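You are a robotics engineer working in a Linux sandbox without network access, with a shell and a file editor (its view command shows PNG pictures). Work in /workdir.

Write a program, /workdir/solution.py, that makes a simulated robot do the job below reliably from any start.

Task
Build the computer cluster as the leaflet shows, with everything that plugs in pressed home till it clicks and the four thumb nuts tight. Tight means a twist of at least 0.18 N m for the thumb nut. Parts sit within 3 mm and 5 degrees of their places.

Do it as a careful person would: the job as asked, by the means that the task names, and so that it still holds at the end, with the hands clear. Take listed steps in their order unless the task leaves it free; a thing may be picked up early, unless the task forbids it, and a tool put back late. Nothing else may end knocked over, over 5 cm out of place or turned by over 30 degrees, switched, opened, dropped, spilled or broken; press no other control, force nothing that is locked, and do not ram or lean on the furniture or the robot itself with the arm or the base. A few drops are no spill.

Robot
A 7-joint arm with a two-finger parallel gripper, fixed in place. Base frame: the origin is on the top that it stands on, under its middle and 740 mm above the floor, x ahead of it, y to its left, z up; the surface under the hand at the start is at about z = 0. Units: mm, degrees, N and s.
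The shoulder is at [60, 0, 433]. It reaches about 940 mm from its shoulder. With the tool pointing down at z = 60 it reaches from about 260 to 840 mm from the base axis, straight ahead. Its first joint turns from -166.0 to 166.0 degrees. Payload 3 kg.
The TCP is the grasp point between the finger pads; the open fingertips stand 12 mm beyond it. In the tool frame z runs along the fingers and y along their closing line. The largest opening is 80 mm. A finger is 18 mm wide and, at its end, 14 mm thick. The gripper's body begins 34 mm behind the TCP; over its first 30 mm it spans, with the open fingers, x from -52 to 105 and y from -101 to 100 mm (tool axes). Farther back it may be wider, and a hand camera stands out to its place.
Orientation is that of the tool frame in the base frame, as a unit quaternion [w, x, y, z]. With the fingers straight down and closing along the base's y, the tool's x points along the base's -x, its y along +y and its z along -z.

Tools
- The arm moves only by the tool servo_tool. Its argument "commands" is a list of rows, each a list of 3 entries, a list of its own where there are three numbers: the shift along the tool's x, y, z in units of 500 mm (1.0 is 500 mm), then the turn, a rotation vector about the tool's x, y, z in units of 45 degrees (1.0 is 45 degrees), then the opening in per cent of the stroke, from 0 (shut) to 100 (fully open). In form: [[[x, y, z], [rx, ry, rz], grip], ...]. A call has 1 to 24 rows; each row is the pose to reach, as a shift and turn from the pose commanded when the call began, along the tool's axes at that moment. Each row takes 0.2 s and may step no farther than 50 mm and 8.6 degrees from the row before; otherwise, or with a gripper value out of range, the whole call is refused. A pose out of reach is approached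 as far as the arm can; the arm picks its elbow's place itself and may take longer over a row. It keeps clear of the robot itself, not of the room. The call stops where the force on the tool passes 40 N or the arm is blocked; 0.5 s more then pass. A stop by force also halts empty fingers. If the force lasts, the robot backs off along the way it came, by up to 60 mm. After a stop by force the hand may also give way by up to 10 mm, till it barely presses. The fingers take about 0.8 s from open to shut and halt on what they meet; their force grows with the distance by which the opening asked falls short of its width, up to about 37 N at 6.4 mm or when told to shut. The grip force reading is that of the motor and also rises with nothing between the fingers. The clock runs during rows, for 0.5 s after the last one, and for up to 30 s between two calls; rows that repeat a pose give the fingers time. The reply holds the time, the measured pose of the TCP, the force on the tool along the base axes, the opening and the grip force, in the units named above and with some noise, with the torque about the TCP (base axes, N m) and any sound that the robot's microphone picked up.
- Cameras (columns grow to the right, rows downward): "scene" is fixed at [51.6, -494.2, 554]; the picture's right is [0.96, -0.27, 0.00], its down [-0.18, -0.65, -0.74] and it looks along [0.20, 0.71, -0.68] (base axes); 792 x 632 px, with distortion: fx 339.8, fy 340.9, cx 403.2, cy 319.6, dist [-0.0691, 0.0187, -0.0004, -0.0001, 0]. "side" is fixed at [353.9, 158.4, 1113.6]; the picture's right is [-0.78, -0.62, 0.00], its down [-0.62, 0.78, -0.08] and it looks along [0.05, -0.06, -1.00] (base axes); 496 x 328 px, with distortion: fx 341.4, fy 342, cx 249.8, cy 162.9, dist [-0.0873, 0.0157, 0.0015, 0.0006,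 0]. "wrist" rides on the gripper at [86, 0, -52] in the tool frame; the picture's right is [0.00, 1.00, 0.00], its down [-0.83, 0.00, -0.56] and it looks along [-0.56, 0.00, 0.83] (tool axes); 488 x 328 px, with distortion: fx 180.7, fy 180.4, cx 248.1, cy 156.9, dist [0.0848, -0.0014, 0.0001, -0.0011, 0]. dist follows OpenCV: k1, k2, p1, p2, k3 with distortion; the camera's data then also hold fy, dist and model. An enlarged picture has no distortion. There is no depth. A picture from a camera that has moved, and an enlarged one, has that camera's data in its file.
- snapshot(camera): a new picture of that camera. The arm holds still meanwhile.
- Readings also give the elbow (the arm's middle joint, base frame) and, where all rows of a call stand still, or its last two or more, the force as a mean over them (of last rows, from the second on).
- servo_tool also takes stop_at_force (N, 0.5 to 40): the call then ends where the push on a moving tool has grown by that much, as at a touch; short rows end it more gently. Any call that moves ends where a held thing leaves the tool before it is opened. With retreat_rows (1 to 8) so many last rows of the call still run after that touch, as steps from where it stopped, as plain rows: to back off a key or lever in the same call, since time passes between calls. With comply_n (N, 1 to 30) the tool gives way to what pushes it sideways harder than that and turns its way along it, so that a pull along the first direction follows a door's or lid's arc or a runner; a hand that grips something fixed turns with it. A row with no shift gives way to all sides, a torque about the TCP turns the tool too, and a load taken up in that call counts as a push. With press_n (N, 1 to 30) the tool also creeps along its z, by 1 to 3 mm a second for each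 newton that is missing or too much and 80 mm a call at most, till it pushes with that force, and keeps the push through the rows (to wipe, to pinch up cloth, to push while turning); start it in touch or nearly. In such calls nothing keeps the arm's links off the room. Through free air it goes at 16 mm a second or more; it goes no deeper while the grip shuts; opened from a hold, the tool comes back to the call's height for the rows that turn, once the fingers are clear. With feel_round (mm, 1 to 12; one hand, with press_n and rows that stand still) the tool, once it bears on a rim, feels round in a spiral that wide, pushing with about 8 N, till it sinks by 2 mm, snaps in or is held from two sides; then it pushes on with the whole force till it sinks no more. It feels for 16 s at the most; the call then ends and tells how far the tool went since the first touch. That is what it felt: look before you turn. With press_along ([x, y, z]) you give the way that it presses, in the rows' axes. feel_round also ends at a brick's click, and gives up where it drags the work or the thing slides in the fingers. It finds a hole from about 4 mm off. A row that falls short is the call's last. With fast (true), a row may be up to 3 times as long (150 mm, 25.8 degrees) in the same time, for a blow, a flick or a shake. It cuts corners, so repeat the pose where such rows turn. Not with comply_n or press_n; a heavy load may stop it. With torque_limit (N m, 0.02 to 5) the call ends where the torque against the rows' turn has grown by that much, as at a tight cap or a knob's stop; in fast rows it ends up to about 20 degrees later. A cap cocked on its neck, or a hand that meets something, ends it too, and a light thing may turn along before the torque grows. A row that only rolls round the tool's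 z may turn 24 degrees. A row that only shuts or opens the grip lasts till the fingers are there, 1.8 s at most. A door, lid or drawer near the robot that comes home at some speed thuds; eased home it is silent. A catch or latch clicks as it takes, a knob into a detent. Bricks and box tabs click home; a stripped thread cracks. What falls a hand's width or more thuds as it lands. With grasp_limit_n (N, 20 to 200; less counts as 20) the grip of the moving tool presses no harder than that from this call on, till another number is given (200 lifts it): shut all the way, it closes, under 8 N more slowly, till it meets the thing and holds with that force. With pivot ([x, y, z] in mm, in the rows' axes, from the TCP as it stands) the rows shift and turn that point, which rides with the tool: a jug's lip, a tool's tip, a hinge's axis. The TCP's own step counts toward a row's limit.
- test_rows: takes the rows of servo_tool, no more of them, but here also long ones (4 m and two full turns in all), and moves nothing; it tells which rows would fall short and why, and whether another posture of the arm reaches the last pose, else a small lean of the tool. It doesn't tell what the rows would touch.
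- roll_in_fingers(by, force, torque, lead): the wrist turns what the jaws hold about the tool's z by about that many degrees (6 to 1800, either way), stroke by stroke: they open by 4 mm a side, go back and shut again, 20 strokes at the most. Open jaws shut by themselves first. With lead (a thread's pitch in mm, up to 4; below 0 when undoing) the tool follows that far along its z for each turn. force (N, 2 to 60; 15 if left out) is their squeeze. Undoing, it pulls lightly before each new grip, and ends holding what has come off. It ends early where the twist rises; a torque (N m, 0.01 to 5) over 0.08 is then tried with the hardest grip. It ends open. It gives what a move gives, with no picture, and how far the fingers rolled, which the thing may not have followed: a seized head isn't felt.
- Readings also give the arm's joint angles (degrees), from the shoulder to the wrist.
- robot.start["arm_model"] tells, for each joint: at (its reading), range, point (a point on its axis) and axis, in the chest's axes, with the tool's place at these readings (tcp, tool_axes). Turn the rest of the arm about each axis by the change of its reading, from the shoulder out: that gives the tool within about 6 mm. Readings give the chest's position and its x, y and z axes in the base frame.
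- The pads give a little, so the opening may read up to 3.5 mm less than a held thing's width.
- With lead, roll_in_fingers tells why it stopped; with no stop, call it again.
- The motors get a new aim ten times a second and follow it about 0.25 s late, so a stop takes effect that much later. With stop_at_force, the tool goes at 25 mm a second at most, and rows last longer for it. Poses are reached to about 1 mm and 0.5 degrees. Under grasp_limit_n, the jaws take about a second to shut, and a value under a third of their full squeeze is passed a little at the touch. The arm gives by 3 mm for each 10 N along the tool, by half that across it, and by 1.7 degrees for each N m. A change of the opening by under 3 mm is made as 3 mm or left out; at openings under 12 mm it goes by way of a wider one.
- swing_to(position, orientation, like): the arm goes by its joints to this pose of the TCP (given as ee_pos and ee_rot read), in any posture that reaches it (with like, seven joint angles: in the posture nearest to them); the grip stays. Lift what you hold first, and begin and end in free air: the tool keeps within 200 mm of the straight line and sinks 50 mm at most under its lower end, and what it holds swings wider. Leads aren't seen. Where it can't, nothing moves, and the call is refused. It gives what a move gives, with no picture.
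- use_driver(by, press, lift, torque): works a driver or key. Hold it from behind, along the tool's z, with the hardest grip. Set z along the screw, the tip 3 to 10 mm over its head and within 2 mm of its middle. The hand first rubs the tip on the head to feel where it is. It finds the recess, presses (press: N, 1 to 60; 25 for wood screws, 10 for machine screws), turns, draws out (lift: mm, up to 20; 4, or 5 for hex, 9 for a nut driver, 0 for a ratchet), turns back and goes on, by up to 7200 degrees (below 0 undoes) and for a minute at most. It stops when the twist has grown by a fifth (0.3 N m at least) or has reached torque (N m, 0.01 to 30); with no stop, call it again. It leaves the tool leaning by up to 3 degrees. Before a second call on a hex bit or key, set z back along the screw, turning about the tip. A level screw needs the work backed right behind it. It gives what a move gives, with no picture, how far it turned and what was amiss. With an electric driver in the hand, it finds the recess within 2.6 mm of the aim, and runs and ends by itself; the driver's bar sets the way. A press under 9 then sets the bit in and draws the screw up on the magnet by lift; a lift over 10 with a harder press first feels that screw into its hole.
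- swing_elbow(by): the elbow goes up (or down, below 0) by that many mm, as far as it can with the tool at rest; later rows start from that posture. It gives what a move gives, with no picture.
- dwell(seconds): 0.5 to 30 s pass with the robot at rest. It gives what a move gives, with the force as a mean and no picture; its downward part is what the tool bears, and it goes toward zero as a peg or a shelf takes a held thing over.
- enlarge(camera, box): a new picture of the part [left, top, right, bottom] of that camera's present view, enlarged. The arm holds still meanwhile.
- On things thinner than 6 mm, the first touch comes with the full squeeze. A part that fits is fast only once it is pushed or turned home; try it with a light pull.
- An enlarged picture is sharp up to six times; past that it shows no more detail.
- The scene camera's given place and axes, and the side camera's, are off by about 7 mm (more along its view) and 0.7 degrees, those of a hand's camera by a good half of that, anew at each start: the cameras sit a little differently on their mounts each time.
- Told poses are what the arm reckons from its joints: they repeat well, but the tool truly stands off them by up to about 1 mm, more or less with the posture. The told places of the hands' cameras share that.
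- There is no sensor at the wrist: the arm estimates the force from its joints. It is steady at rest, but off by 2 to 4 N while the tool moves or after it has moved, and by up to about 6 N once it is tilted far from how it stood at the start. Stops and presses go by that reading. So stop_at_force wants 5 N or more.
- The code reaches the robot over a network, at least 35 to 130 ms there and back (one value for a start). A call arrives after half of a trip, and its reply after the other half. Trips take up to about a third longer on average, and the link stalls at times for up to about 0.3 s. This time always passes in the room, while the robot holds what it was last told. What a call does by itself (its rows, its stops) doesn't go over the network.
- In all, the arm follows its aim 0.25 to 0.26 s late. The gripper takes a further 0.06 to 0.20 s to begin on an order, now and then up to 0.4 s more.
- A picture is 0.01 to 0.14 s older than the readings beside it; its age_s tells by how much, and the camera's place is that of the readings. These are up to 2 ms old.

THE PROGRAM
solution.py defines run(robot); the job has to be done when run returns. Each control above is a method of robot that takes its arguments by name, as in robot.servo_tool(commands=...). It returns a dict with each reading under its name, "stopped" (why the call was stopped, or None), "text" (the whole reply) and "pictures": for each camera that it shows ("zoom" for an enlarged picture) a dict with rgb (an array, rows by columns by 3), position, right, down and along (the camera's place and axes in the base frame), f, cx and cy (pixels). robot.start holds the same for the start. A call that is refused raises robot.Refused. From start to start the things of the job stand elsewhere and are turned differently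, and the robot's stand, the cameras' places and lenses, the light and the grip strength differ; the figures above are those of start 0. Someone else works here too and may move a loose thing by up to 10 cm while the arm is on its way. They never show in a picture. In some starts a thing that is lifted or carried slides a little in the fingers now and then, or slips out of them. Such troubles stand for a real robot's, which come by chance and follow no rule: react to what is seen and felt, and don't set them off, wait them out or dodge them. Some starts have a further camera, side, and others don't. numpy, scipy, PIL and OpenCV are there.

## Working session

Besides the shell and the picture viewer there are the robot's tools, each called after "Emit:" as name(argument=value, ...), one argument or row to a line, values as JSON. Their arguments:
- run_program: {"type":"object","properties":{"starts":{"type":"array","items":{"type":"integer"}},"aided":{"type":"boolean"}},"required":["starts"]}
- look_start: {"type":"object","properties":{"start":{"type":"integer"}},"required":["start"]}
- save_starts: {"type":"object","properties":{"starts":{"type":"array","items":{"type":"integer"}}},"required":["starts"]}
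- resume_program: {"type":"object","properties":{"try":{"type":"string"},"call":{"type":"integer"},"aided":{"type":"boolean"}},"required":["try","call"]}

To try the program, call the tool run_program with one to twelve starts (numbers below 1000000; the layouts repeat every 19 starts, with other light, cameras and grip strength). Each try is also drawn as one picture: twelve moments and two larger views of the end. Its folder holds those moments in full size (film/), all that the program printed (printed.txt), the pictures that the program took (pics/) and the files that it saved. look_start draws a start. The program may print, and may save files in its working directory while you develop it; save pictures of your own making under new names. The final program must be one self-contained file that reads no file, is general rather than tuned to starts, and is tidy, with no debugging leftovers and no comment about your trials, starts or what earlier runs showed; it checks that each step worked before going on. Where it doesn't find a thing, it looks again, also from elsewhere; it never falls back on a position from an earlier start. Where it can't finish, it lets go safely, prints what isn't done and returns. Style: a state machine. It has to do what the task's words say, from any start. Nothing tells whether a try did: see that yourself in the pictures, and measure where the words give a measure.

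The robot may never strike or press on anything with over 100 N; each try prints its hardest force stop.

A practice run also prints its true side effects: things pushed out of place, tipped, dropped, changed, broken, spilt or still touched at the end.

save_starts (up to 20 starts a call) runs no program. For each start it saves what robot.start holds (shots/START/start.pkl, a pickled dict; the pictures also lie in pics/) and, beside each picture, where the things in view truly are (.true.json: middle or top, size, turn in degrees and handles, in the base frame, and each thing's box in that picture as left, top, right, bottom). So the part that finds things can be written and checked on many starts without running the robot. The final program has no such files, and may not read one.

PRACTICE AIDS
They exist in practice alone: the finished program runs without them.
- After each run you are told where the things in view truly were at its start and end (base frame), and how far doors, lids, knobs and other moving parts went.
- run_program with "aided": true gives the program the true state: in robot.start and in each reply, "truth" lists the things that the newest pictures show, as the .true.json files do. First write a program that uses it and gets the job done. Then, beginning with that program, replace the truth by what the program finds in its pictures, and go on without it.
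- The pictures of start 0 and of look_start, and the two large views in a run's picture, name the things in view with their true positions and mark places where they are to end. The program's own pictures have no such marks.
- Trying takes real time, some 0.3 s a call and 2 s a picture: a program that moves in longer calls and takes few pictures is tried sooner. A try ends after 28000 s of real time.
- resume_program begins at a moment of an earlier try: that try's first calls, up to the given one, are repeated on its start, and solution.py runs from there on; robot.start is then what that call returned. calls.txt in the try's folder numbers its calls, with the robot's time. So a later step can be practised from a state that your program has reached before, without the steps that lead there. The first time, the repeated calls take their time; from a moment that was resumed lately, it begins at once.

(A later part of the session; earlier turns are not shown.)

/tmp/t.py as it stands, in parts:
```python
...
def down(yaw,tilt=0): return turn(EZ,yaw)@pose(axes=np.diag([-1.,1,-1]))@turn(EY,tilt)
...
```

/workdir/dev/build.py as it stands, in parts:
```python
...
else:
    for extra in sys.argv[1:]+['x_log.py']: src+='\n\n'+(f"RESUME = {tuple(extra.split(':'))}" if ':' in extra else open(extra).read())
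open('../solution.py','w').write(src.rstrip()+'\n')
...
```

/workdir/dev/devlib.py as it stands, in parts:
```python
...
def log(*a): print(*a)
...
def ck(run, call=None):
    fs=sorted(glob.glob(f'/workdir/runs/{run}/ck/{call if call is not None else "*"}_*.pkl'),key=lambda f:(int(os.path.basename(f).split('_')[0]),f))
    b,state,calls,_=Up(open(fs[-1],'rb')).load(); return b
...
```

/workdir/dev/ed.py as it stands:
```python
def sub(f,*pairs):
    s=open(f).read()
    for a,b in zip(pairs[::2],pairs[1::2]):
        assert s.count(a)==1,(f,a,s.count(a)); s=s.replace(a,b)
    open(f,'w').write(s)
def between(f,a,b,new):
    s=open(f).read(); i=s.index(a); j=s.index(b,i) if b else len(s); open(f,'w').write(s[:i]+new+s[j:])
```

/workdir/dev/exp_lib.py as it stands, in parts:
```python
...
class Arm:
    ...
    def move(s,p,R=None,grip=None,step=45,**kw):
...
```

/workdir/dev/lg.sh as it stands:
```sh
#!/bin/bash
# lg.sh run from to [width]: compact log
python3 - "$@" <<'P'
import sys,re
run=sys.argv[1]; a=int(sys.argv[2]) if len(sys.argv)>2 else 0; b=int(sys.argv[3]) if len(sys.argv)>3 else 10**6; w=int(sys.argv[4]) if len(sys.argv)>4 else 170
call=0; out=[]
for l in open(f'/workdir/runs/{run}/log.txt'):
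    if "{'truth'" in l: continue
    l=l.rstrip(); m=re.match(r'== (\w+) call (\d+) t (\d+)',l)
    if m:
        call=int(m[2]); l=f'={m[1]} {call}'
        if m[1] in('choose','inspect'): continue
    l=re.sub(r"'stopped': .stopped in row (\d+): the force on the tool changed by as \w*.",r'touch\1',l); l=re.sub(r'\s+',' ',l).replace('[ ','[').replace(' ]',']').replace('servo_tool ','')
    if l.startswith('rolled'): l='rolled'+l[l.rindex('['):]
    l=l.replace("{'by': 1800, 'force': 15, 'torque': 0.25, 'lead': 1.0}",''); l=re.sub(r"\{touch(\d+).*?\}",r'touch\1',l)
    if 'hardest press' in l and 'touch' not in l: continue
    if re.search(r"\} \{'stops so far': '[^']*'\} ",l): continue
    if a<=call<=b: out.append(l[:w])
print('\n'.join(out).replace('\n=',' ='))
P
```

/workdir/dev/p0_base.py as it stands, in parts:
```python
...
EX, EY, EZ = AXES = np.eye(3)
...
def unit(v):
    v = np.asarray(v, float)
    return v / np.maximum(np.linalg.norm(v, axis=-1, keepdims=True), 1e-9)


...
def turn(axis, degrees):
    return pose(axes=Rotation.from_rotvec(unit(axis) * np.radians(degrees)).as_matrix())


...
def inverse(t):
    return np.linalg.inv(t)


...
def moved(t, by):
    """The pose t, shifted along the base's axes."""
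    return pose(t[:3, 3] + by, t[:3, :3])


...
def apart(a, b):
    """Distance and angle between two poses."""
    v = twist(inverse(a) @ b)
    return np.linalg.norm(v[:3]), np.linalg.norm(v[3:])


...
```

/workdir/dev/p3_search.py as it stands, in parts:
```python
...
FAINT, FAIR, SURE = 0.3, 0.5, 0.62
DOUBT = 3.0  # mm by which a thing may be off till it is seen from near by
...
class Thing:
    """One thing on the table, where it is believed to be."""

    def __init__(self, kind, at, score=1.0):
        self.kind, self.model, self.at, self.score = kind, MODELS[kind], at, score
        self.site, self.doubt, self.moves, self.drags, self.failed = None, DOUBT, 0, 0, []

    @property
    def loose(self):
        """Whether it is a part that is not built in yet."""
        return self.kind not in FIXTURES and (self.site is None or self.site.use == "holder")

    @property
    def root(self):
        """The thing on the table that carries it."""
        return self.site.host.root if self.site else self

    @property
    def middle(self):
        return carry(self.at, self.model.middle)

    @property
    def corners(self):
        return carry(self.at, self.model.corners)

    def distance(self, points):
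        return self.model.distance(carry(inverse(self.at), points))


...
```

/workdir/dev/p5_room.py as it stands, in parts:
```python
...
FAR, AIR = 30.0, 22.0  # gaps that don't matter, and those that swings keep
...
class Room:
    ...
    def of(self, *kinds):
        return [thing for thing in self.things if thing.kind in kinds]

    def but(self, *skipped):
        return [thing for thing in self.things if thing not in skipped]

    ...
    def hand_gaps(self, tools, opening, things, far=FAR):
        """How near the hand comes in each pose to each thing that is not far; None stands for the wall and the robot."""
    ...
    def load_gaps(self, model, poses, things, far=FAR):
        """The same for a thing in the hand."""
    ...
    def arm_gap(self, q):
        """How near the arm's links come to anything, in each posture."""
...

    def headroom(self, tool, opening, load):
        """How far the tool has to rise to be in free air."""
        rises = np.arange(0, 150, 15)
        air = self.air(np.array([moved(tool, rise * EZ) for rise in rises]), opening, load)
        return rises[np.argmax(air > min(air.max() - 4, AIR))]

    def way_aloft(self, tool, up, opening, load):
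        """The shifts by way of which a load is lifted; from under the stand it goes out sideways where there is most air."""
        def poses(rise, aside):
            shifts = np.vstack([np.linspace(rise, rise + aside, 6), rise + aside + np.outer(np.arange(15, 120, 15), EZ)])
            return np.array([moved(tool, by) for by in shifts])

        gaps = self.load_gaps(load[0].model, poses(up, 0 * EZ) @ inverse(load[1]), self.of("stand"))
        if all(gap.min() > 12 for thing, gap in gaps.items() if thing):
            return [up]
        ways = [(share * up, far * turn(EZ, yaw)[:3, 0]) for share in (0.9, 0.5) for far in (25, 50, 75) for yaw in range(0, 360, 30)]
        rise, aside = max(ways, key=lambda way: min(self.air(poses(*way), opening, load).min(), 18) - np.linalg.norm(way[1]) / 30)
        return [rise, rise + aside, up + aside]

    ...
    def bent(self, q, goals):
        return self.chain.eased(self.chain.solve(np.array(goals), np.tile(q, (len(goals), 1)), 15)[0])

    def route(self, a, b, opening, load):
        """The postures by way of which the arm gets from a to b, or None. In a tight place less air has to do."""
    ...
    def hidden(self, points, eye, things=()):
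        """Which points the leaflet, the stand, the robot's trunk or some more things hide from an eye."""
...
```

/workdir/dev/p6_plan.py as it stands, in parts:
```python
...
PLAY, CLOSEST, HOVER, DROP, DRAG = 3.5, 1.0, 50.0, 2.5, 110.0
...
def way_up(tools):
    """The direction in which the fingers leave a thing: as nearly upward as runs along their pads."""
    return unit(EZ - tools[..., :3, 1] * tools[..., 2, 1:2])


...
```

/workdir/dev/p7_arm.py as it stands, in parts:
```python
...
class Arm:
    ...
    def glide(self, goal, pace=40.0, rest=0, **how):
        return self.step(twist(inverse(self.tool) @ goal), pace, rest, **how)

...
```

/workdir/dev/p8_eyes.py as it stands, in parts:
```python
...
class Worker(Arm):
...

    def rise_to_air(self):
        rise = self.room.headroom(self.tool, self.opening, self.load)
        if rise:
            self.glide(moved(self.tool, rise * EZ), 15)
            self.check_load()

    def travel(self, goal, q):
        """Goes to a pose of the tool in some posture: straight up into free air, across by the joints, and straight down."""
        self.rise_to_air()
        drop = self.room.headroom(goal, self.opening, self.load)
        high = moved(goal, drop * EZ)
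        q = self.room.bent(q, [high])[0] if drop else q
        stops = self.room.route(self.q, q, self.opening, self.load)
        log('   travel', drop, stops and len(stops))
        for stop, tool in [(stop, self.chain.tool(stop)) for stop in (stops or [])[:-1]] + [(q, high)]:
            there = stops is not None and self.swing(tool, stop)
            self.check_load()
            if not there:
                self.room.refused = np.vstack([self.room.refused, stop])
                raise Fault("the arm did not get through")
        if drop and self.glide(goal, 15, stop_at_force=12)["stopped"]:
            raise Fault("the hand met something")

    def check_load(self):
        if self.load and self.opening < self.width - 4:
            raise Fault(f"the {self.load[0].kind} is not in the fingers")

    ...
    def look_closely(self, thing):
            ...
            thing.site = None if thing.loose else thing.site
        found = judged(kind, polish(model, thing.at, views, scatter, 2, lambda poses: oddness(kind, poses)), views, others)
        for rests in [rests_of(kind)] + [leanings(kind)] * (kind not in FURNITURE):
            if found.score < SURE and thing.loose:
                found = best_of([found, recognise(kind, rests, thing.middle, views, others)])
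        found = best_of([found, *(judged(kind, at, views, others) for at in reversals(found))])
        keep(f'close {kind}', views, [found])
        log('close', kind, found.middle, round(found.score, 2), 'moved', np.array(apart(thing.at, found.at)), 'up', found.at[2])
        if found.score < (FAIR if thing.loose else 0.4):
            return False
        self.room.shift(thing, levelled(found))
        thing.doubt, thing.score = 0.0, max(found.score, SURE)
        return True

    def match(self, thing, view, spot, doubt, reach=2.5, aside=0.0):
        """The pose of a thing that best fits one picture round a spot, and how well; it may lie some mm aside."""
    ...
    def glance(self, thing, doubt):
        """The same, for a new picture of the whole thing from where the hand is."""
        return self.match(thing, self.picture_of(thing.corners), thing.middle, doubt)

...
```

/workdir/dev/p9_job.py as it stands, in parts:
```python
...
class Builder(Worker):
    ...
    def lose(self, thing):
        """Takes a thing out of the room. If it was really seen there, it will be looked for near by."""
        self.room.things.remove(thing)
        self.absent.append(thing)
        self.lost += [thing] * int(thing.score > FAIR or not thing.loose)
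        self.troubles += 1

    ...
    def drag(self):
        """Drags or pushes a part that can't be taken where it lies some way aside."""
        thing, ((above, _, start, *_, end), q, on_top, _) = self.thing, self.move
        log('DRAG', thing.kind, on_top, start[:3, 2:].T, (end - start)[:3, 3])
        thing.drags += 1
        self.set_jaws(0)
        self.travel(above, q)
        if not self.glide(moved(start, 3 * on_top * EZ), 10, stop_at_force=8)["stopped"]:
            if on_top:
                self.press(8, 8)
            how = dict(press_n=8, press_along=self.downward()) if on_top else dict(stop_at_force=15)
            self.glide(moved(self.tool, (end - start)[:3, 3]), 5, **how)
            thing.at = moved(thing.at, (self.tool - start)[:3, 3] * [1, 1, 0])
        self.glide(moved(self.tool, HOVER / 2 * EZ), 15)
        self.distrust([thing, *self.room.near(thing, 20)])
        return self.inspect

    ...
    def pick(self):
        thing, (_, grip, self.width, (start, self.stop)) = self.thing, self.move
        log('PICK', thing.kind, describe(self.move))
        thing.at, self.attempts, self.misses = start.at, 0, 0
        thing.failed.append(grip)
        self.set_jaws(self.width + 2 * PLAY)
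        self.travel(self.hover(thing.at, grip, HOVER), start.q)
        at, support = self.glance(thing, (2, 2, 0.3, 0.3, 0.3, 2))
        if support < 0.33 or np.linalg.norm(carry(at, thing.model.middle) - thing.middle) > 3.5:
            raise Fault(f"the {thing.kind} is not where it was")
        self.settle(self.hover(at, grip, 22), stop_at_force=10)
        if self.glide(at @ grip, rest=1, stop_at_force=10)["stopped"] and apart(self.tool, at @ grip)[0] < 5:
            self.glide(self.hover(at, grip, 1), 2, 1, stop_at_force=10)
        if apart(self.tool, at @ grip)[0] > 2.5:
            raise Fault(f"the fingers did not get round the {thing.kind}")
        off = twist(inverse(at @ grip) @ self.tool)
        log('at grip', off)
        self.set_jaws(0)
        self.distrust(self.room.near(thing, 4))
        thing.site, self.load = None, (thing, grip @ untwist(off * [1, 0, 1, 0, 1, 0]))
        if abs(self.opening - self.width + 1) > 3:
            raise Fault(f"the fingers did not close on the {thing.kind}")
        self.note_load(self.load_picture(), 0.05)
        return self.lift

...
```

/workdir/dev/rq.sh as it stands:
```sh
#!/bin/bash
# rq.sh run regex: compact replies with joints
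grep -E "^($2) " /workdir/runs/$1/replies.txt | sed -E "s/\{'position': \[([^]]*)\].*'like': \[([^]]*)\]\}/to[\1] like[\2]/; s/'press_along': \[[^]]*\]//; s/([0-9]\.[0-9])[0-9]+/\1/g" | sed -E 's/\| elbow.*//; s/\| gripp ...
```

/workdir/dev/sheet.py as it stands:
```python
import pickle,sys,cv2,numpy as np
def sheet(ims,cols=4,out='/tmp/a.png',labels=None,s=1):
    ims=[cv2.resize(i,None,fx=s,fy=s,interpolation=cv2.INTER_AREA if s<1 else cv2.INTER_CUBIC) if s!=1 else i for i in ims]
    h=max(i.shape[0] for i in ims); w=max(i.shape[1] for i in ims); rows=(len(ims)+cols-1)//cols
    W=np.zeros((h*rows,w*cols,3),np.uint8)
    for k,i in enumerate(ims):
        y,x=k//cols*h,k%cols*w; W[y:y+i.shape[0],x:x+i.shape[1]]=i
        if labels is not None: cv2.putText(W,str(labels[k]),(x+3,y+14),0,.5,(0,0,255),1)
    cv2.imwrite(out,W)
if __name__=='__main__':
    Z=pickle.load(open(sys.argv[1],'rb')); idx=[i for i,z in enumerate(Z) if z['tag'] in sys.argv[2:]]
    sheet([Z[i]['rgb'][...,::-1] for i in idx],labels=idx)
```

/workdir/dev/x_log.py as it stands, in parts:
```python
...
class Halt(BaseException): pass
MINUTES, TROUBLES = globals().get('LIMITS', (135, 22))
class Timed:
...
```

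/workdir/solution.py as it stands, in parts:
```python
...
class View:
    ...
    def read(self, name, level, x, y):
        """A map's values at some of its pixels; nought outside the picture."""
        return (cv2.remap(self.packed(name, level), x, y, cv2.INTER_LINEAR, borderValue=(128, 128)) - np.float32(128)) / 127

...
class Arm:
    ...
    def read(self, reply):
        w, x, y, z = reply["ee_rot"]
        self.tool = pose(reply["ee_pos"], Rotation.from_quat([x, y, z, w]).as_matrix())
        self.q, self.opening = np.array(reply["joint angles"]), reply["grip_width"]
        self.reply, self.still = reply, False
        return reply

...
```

View /workdir/pics/k.png

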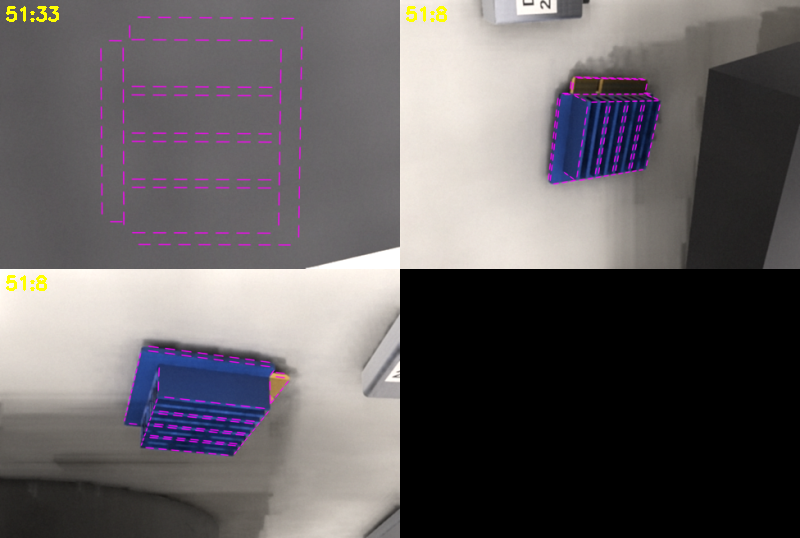

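```bash
cd /workdir/dev; cat > /tmp/e1.py <<'E'
from ed import *
between('p5_room.py', '    def headroom(', '    def way_aloft(', '''    def way_to_air(self, tool, opening, load):
        """The shift that brings the tool into free air: straight up, or aslant where the stand is in the way."""
        def poses(way):
            return np.array([moved(tool, far * way) for far in lengths])

        def trial(way):
            air = self.air(poses(way), opening, load)
            end = np.argmax(air > min(air.max() - 4, AIR))
            return air[1:end + 1].min(initial=12) + min(air[end], AIR) / 2 - lengths[end] / 50, lengths[end] * way

        lengths, ways = np.arange(0, 150, 15), [EZ]
        if any(thing and gap.min() < min(gap[0] - 1, 8) for thing, gap in self.hand_gaps(poses(EZ), opening, self.of("stand")).items()):
            ways += [unit(turn(EZ, yaw)[:3, 0] + rise * EZ) for yaw in range(0, 360, 30) for rise in (0.3, 0.8, 1.6)]
        return max(map(trial, ways), key=lambda found: found[0])[1]

''')
between('p8_eyes.py', '    def rise_to_air(', '        stops = self.room.route(', '''    def rise_to_air(self):
        way = self.room.way_to_air(self.tool, self.opening, self.load)
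        if way.any():
            self.glide(moved(self.tool, way), 15)
            self.check_load()

    def travel(self, goal, q):
        """Goes to a pose of the tool in some posture: straight up into free air, across by the joints, and straight down."""
        self.rise_to_air()
        drop = self.room.way_to_air(goal, self.opening, self.load)
        high = moved(goal, drop)
        q = self.room.bent(q, [high])[0] if drop.any() else q
''')
sub('p8_eyes.py', '''        if drop and self.glide(goal, 15, stop_at_force=12)["stopped"]:
''', '''        if drop.any() and (self.glide(goal, 15, stop_at_force=12)["stopped"] or apart(self.tool, goal)[0] > 10):
''', "log('   travel', drop, ", "log('   travel', drop.round(), ")
sub('p9_job.py', '''        at, support = self.glance(thing, (2, 2, 0.3, 0.3, 0.3, 2))
''', '''        blind = self.room.hidden(thing.corners, (self.tool @ self.seat)[:3, 3]).mean() > 0.5
        at, support = (thing.at, 1.0) if blind else self.glance(thing, (2, 2, 0.3, 0.3, 0.3, 2))
''', '''        if not self.glide(moved(start, 3 * on_top * EZ), 10, stop_at_force=8)["stopped"]:
            if on_top:
''', '''        if not self.glide(moved(start, 3 * on_top * EZ), 10, stop_at_force=8)["stopped"] and apart(self.tool, start)[0] < 8:
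            if on_top:
''')
E
PYTHONPATH=. python3 /tmp/e1.py; grep -n headroom p*.py; grep -n -B3 -A3 "DRAG" ../runs/027_start51/log.txt | grep "== drag" | cut -c1-40;  grep -n "== drag" ../runs/027_start40/log.txt | cut -c1-40
cat > t_air.py <<'E'
from devlib import *
import re
for run in ('027_start51','027_start40'):
    calls=[int(m[1]) for l in open(f'/workdir/runs/{run}/log.txt') for m in [re.match(r'== drag call (\d+)',l)] if m]
    for c in calls[:6]:
        b=ck(run,c)
        if not isinstance(b.move,Drag): print(c,'no drag'); continue
        for tool in (b.move.path[0], moved(b.move.path[-1],25*EZ)):
            t=time.time(); w=b.room.way_to_air(tool,0.0,None)
            air=b.room.air(np.array([moved(tool,s*w) for s in np.linspace(0,1,12)]),0.0,None)
            print(run,c,b.thing.kind,tool[:3,3].round(),w.round(),air.round().astype(int),round(time.time()-t,1))
E
python3 t_air.py
```

```text
73-== drag call 143 t 138 wall 605 cpu 1
84-== drag call 165 t 201 wall 737 cpu 1
95-== drag call 182 t 260 wall 937 cpu 2
607-== drag call 939 t 1218 wall 2719 cp
663-== drag call 1002 t 1341 wall 3020 c
686-== drag call 1039 t 1424 wall 3240 c
707-== drag call 1070 t 1502 wall 3463 c
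719-== drag call 1085 t 1551 wall 3631 c
63:== drag call 131 t 122 wall 757 cpu 2
90:== drag call 168 t 204 wall 917 cpu 2
117:== drag call 207 t 282 wall 1064 cpu
144:== drag call 247 t 361 wall 1348 cpu
172:== drag call 286 t 443 wall 1509 cpu
201:== drag call 328 t 525 wall 1675 cpu
230:== drag call 372 t 610 wall 1822 cpu
256:== drag call 406 t 690 wall 1969 cpu
027_start51 143 blue [187.  81.  59.] [ 0.  0. 60.] [ 9 11 13 16 18 17 18 17 18 17 18 22] 0.0
027_start51 143 blue [187. 134.  59.] [ 0.  0. 75.] [12 15 17 17 16 17 16 17 19 21 27 30] 0.0
027_start51 165 blue [194. 169.  56.] [ 0.  0. 60.] [ 6  5  9 12 14 16 17 17 18 19 21 25] 0.0
027_start51 165 blue [110. 240.  56.] [ 0. 29.  9.] [ 9 10 11 12 12 14 16 19 20 21 22 22] 0.1
027_start51 182 blue [ 78. 230.  57.] [14. 25.  9.] [ 7  9 10 12 14 15 17 18 20 21 23 25] 0.1
027_start51 182 blue [ 78. 340.  57.] [0. 0. 0.] [30 30 30 30 30 30 30 30 30 30 30 30] 0.0
027_start51 939 blue [151. 209.  43.] [ 0. 43. 13.] [ 4  6  7  9 11 13 14 16 18 20 21 23] 0.2
027_start51 939 blue [ 41. 218.  43.] [22. 37. 13.] [ 5  8 12 12 14 15 17 18 20 21 22 24] 0.2
027_start51 1002 blue [154. 209.  44.] [ 0. 43. 13.] [ 4  5  7  9 10 12 14 16 17 19 21 23] 0.2
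027_start51 1002 blue [ 44. 218.  44.] [ 0. 43. 13.] [ 7  9 11 12 14 16 18 19 21 23 25 26] 0.2
027_start51 1039 blue [148. 209.  44.] [ 0. 57. 17.] [ 3  5  8 10 12 14 17 19 21 24 26 28] 0.2
027_start51 1039 blue [ 39. 218.  44.] [22. 37. 13.] [ 7  8  9 11 13 14 15 16 18 19 21 22] 0.1
027_start40 131 drive [ 93. 211.  44.] [ 0. 43. 13.] [ 4  6  7  9 11 13 15 17 18 20 22 24] 0.2
027_start40 131 drive [117. 231.  44.] [-22.  37.  13.] [ 4  7  9 11 14 16 18 19 21 21 22 22] 0.2
027_start40 168 drive [ 94. 211.  44.] [ 0. 57. 17.] [ 3  5  8 10 12 14 16 18 20 22 25 27] 0.2
027_start40 168 drive [129. 241.  44.] [ 0. 23. 19.] [ 6  8 10 12 14 15 17 19 21 23 23 24] 0.2
027_start40 207 drive [ 94. 211.  44.] [ 0. 57. 17.] [ 3  5  8 10 13 15 16 19 21 23 26 28] 0.2
027_start40 207 drive [129. 240.  44.] [ 0. 23. 19.] [ 5  7  9 10 12 14 16 17 20 21 23 24] 0.2
027_start40 247 drive [ 92. 210.  44.] [ 0. 57. 17.] [ 3  5  7  9 11 14 16 18 21 23 25 28] 0.2
027_start40 247 drive [120. 233.  44.] [-37.  22.  13.] [ 3  6 10 13 16 17 18 20 21 22 22 22] 0.2
027_start40 286 drive [ 91. 209.  44.] [ 0. 57. 17.] [ 3  5  7  8 11 13 15 18 20 22 25 27] 0.2
027_start40 286 drive [133. 244.  44.] [ 0.  0. 90.] [ 6  6  6  8  9 11 11  9 14 19 25 30] 0.0
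027_start40 328 drive [ 94. 211.  44.] [ 0. 43. 13.] [ 4  5  7  9 10 12 14 16 18 20 22 24] 0.2
027_start40 328 drive [158. 265.  44.] [ 0.  0. 30.] [18 19 21 20 20 20 20 20 21 23 25 26] 0.0
```

```bash
cd /workdir/dev; ./lg.sh 027_start48 1520 1560 230; ./rq.sh 027_start48 "153[5-9]|154[0-3]" 330; cat > t_48.py <<'E'
from devlib import *
b=ck('027_start48',1540); thing,grip=b.load
print(b.tool.round(2), thing.at.round(2))
for by in b.room.way_aloft(b.tool, way_up(b.tool)*HOVER,b.opening,b.load): print(by)
P=np.array([moved(b.tool,h*way_up(b.tool)) for h in (0,5,10,20,30,50)])
print({(k and k.kind):g.round() for k,g in b.room.hand_gaps(P,b.opening,b.room.but(thing)).items()})
print({(k and k.kind):g.round() for k,g in b.room.load_gaps(thing.model,P@inverse(grip),b.room.but(thing)).items()})
print(b.room.arm_gap(b.q[None]), b.q)
E
python3 t_48.py
```

```text
=pick 1527
PICK deck 7.0 w14 tcp[0 -7 27] -> table 25° [134. -232. 0.] 25° [200. -400. 0.]
 travel 15 1
[296] glance deck 0.8 [0.14 0.35 0.24] [-0.05 -0.04 -0.06]
at grip [0.12 0.24 0.2 0.14 -0.31 0.17]
[297] note deck 0.77 [-0.01 -0. 0. -0. -0.04 -0.] 13.8 =lift 1539
 ! 1540 {} {'stopped': 'stopped in row 1: the force on the tool passed its limit at '} [0.8, 0.4, 0.4]
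 ! 1541 {} {'stopped': 'stopped in row 1: the force on the tool passed its limit at '} [-0.2, 2.5, 0.4]
[298] load deck 0.95 [0. 0. 0.] 13.9
[299] note deck 0.76 [-0.24 -0.01 0.02 -0.03 0.01 -0.05] 13.9 =bring 1544
 travel 0 1
[300] load deck 0.89 [-0.69 2.22 -1.27] 13.8 SLID =replan 1548
REPLAN deck 0.8 w14 tcp[0 -7 29] -> table 26° [200. -400. 0.] =bring 1548
 travel 0 1
[301] load deck 0.89 [-0. -0. 0.] 13.8 =put_down 1551
 ! 1553 {'stop_at_force': 6} touch5 [1.6, -0.1, -3.0]
 standoff [0.21 -0.23 1.82] [1.6, -0.1, -3.0] =release 1553
opened [0.33 -0.06 -1.89] [1.7, -0.2, -0.6]
 travel 0 1
 travel 0 1
 travel 0 1
[302] close deck [199.66 -400. 11.3] 0.68 moved [2.11 0.78] up [0. 0. 1. -0.2]
1535  {'stop_at_force': 10} [ 0.5  0.0 -0.4] t1784.2 |  [141.3, -233.0, 49.4] | force: [0.2, 1.4, 0.1] | w 21.1 | q [-50.9, 31.5, -16.3, 157.3, -65.4, 14.2, 8.1] 
1536  {'stop_at_force': 10} [-9.2 -0.0 20.2] t1785.8 |  [140.8, -232.7, 27.0] | force: [-0.6, 2.1, 0.5] | w 21.1 | q [-48.4, 37.5, -18.6, 154.2, -69.7, 10.0, 13.6] 
1537  {} [0. 0. 0.] t1787.2 |  [140.8, -232.6, 27.1] | force: [-0.9, 2.0, -0.1] | w 13.8 | q [-48.5, 37.5, -18.6, 154.2, -69.7, 10.0, 13.6] 
1538  {} [0. 0. 0.] t1787.9 |  [140.9, -232.6, 26.9] | force: [-0.4, 2.7, 0.2] | w 13.8 | q [-48.4, 37.5, -18.7, 154.2, -69.8, 9.9, 13.7] 
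1539 enlarge {'camera': 'wrist', 'box': [12, 16, 476, 328]}  1.1 times; it has an f, cx and cy of its own
1540  {} [ 18.7  -0.   -40.9 ] t1790.2 |  [141.0, -232.8, 27.0] | force: [0.8, 0.4, 0.4] | w 13.9 | q [-48.3, 37.5, -18.7, 154.1, -69.9, 9.9, 13.8] 
1541  {} [ 15.7 -24.5 -42.1 ] t1791.4 |  [140.9, -232.7, 26.9] | force: [-0.2, 2.5, 0.4] | w 13.9 | q [-48.5, 37.5, -18.6, 154.2, -69.7, 10.0, 13.6] 
1542  {} [ 17.7 -24.5 -46.8] t1793.2 |  [140.6, -257.8, 77.4] | force: [0.3, 2.0, -4.3] | w 13.9 | q [-55.3, 24.5, -14.2, 158.6, -58.7, 18.4, -2.0] 
1543  {} [0. 0. 0.] t1794.0 |  [140.7, -257.8, 77.2] | force: [0.2, 2.0, -4.2] | w 13.9 | q [-55.2, 24.6, -14.2, 158.6, -58.8, 18.4, -1.9] Traceback (most recent call last):
  File "/workdir/dev/t_48.py", line 2, in <module>
    b=ck('027_start48',1540); thing,grip=b.load
  File "/workdir/dev/devlib.py", line 45, in ck
    b,state,calls,_=Up(open(fs[-1],'rb')).load(); return b
                            ~~^^^^
IndexError: list index out of range
```

```bash
cd /workdir/dev; sed -i 's/1540)/1539)/' t_48.py; python3 t_48.py; grep -E "^154[01] " ../runs/027_start48/replies.txt | cut -c1-900; grep -i -E "hardest|side eff|pushed|tipped" ../runs/027_start48/printed.txt | head
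```

```text
[[  -0.9     0.14   -0.41  140.9 ]
 [   0.13    0.99    0.05 -232.6 ]
 [   0.42   -0.     -0.91   26.9 ]
 [   0.      0.      0.      1.  ]] [[   0.14   -0.99    0.    133.73]
 [   0.99    0.14    0.   -231.66]
 [  -0.      0.      1.      0.45]
 [   0.      0.      0.      1.  ]]
[ 0.02  0.14 45.  ]
[  0.02 -24.86  45.  ]
[  0.02 -24.84  50.  ]
{None: array([30., 30., 30., 28., 25., 21.]), 'stand': array([ 4.,  4.,  4.,  5.,  5., 15.])}
{None: array([30., 30., 30., 30., 30., 30.]), 'stand': array([30., 30., 30., 30., 30., 15.])}
[65.9] [-48.4  37.5 -18.7 154.2 -69.8   9.9  13.7]
1540 servo_tool {} [ 18.76  -0.   -40.9 ] time: 1790.2 | ee_pos: [141.0, -232.8, 27.0] | ee_rot: [-0.213, 0.066, 0.975, 0.013] | force: [0.8, 0.4, 0.4] | torque: [0.28, 0.02, -0.18] | grip_width: 13.9 | gripper_force: 24.1 | joint angles: [-48.3, 37.5, -18.7, 154.1, -69.9, 9.9, 13.8] | elbow: [208.8, -208.1, 636.0] | joints allow a turn about the tool's z of: [210.0, -230.0] | chest position: [-0.2, -0.0, 432.7] | chest axes: [[1.0, 0.0, 0.0], [0.0, 1.0, 0.0], [0.0, 0.0, 1.0]] | stops so far: 1, the hardest at 40 N | stopped in row 1: the force on the tool passed its limit at 40 N (the readings are from after the stop); the commanded pose is now the measured one
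1541 servo_tool {} [ 15.75 -24.57 -42.1 ] time: 1791.4 | ee_pos: [140.9, -232.7, 26.9] | ee_rot: [-0.213, 0.067, 0.975, 0.014] | force: [-0.2, 2.5, 0.4] | torque: [-0.13, -0.16, -0.05] | grip_width: 13.9 | gripper_force: 23.5 | joint angles: [-48.5, 37.5, -18.6, 154.2, -69.7, 10.0, 13.6] | elbow: [208.8, -208.1, 636.0] | joints allow a turn about the tool's z of: [210.0, -230.0] | chest position: [-0.2, -0.0, 432.7] | chest axes: [[1.0, 0.0, 0.0001], [0.0, 1.0, 0.0], [-0.0001, 0.0, 1.0]] | stops so far: 2, the hardest at 40 N | stopped in row 1: the force on the tool passed its limit at 40 N (the readings are from after the stop); the commanded pose is now the measured one
```

```bash
cd /workdir/runs; for r in 020 021 022 023 024 025 026 027; do n=$(ls -d ${r}_start* 2>/dev/null | wc -l); for d in $(ls -d ${r}_start* | head -2); do echo "$d n=$n $(grep '^==' $d/log.txt | head -1 | cut -c1-40) .. $(grep '^==' $d/log.txt | tail -1)"; done; done
```

```text
020_start4 n=1  .. 
021_start1 n=6 == rise call 0 t 0 wall 0 cpu 1 103MB .. == choose call 2183 t 2598 wall 3510 cpu 673 413MB
021_start11 n=6 == rise call 0 t 0 wall 0 cpu 1 103MB .. == uncover call 4198 t 4624 wall 6422 cpu 831 443MB
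022_start1 n=6 == rise call 0 t 0 wall 0 cpu 1 103MB .. == recover call 1 t 1 wall 5 cpu 2 105MB
022_start11 n=6 == rise call 0 t 0 wall 0 cpu 1 103MB .. == recover call 1 t 1 wall 4 cpu 2 105MB
023_start1 n=6 == rise call 0 t 0 wall 0 cpu 1 103MB .. == recover call 1774 t 2162 wall 3084 cpu 339 277MB
023_start11 n=6 == rise call 0 t 0 wall 0 cpu 1 103MB .. == recover call 1230 t 879 wall 1593 cpu 231 267MB
024_start19 n=12 == rise call 0 t 0 wall 0 cpu 1 103MB .. == finish call 2018 t 2814 wall 5728 cpu 327 295MB
024_start21 n=12 == rise call 0 t 0 wall 0 cpu 1 102MB .. == finish call 1024 t 1248 wall 2794 cpu 275 299MB
025_start19 n=1  .. 
026_start19 n=6 == rise call 0 t 0 wall 0 cpu 1 103MB .. == choose call 1307 t 1051 wall 1943 cpu 178 287MB
026_start21 n=6 == rise call 0 t 0 wall 0 cpu 0 103MB .. == insert call 432 t 542 wall 1138 cpu 103 359MB
027_start38 n=12 == rise call 0 t 0 wall 0 cpu 1 103MB .. == finish call 1888 t 2686 wall 5215 cpu 257 299MB
027_start39 n=12 == rise call 0 t 0 wall 0 cpu 1 103MB .. == finish call 2739 t 2943 wall 4901 cpu 505 331MB
grep: 025_start19/log.txt: No such file or directory
grep: 025_start19/log.txt: No such file or directory
```

```bash
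cd /workdir/runs; for s in 45 47 48 56 38 53 54 39 49; do echo "--- $s: $(grep '^==' 027_start$s/log.txt | tail -1 | cut -c1-50)"; grep -E "FAULT" 027_start$s/log.txt | cut -c7-60 | sort | uniq -c | sort -rn | tr '\n' ';' | sed -E 's/ +/ /g'; echo; grep PRESS 027_start$s/log.txt | tail -1 | cut -c1-150; done
```

```text
--- 45: == finish call 2192 t 3116 wall 5672 cpu 275 327MB
 1 the yellow is not where it was; 1 the spacer is not where it was; 1 the spacer is not in the fingers; 1 the purple is not where it was; 1 the drive did not go in;
   PRESS 2142 servo_tool ['31 N']
--- 47: == finish call 1915 t 2658 wall 5115 cpu 208 290MB

--- 48: == finish call 2175 t 2932 wall 5443 cpu 241 319MB
 2 the yellow is not in the fingers; 1 the nut is not in the fingers; 1 the fingers did not close on the nut;
--- 56: == finish call 1916 t 2621 wall 5077 cpu 215 292MB
 1 the red is not where it was; 1 the arm did not get through;
--- 38: == finish call 1888 t 2686 wall 5215 cpu 257 299MB
 1 the nut is not where it was; 1 the drive is not where it was; 1 the drive is not in the fingers;
--- 53: == finish call 2072 t 2899 wall 5538 cpu 252 299MB
 1 the fingers did not close on the drive;
--- 54: == finish call 1949 t 2719 wall 5142 cpu 248 295MB

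--- 39: == finish call 2739 t 2943 wall 4901 cpu 505 331MB
 5 the arm did not get through; 2 the hand met something;
--- 49: == choose call 2535 t 3071 wall 5424 cpu 290 285MB
 1 the nut is not where it was;
```

```bash
cd /workdir/dev; cat > /tmp/e1.py <<'E'
from ed import *
sub('p3_search.py', '''        self.site, self.doubt, self.moves, self.drags, self.failed = None, DOUBT, 0, 0, []
''', '''        self.site, self.doubt, self.moves, self.drags, self.failed, self.sought = None, DOUBT, 0, 0, [], []
''', '''    @property
    def root(self):''', '''    @property
    def denials(self):
        """How many close looks have failed to show it at this place."""
        return sum(np.linalg.norm(place - self.middle) < 15 for place in self.sought)

    @property
    def root(self):''')
sub('p8_eyes.py', '''        if found.score < (FAIR if thing.loose else 0.4):
            return False
''', '''        if found.score < (FAIR - 0.05 * min(thing.denials, 2) if thing.loose else 0.4):
            thing.sought.append(thing.middle)
            return False
''')
sub('p9_job.py', '''int(thing.score > FAIR or not thing.loose)''', '''int(thing.score > FAIR and thing.denials < 2 or not thing.loose)''')
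sub('x_log.py', "(135, 22)", "(130, 45)")
E
PYTHONPATH=. python3 /tmp/e1.py; python3 build.py; python3 -c "
import ast;ast.parse(open('/workdir/solution.py').read())"; mkdir -p bak028; cp p*.py bak028/; grep -n "\.doubt\b" p9_job.py | wc -l; cat build.py
```

```text
2558 lines
16
import glob,sys,os,re
os.chdir(os.path.dirname(os.path.abspath(__file__)))
src=''.join(open(f).read() for f in sorted(glob.glob('p[0-9]_*.py')))
if 'final' in sys.argv: src=re.sub(r'(?m)^ *(log|keep|mark)\(.*\n','',src)
else:
    for extra in sys.argv[1:]+['x_log.py']: src+='\n\n'+(f"RESUME = {tuple(extra.split(':'))}" if ':' in extra else open(extra).read())
open('../solution.py','w').write(src.rstrip()+'\n')
compile(src,'solution.py','exec'); print(len(src.splitlines()),'lines')
```

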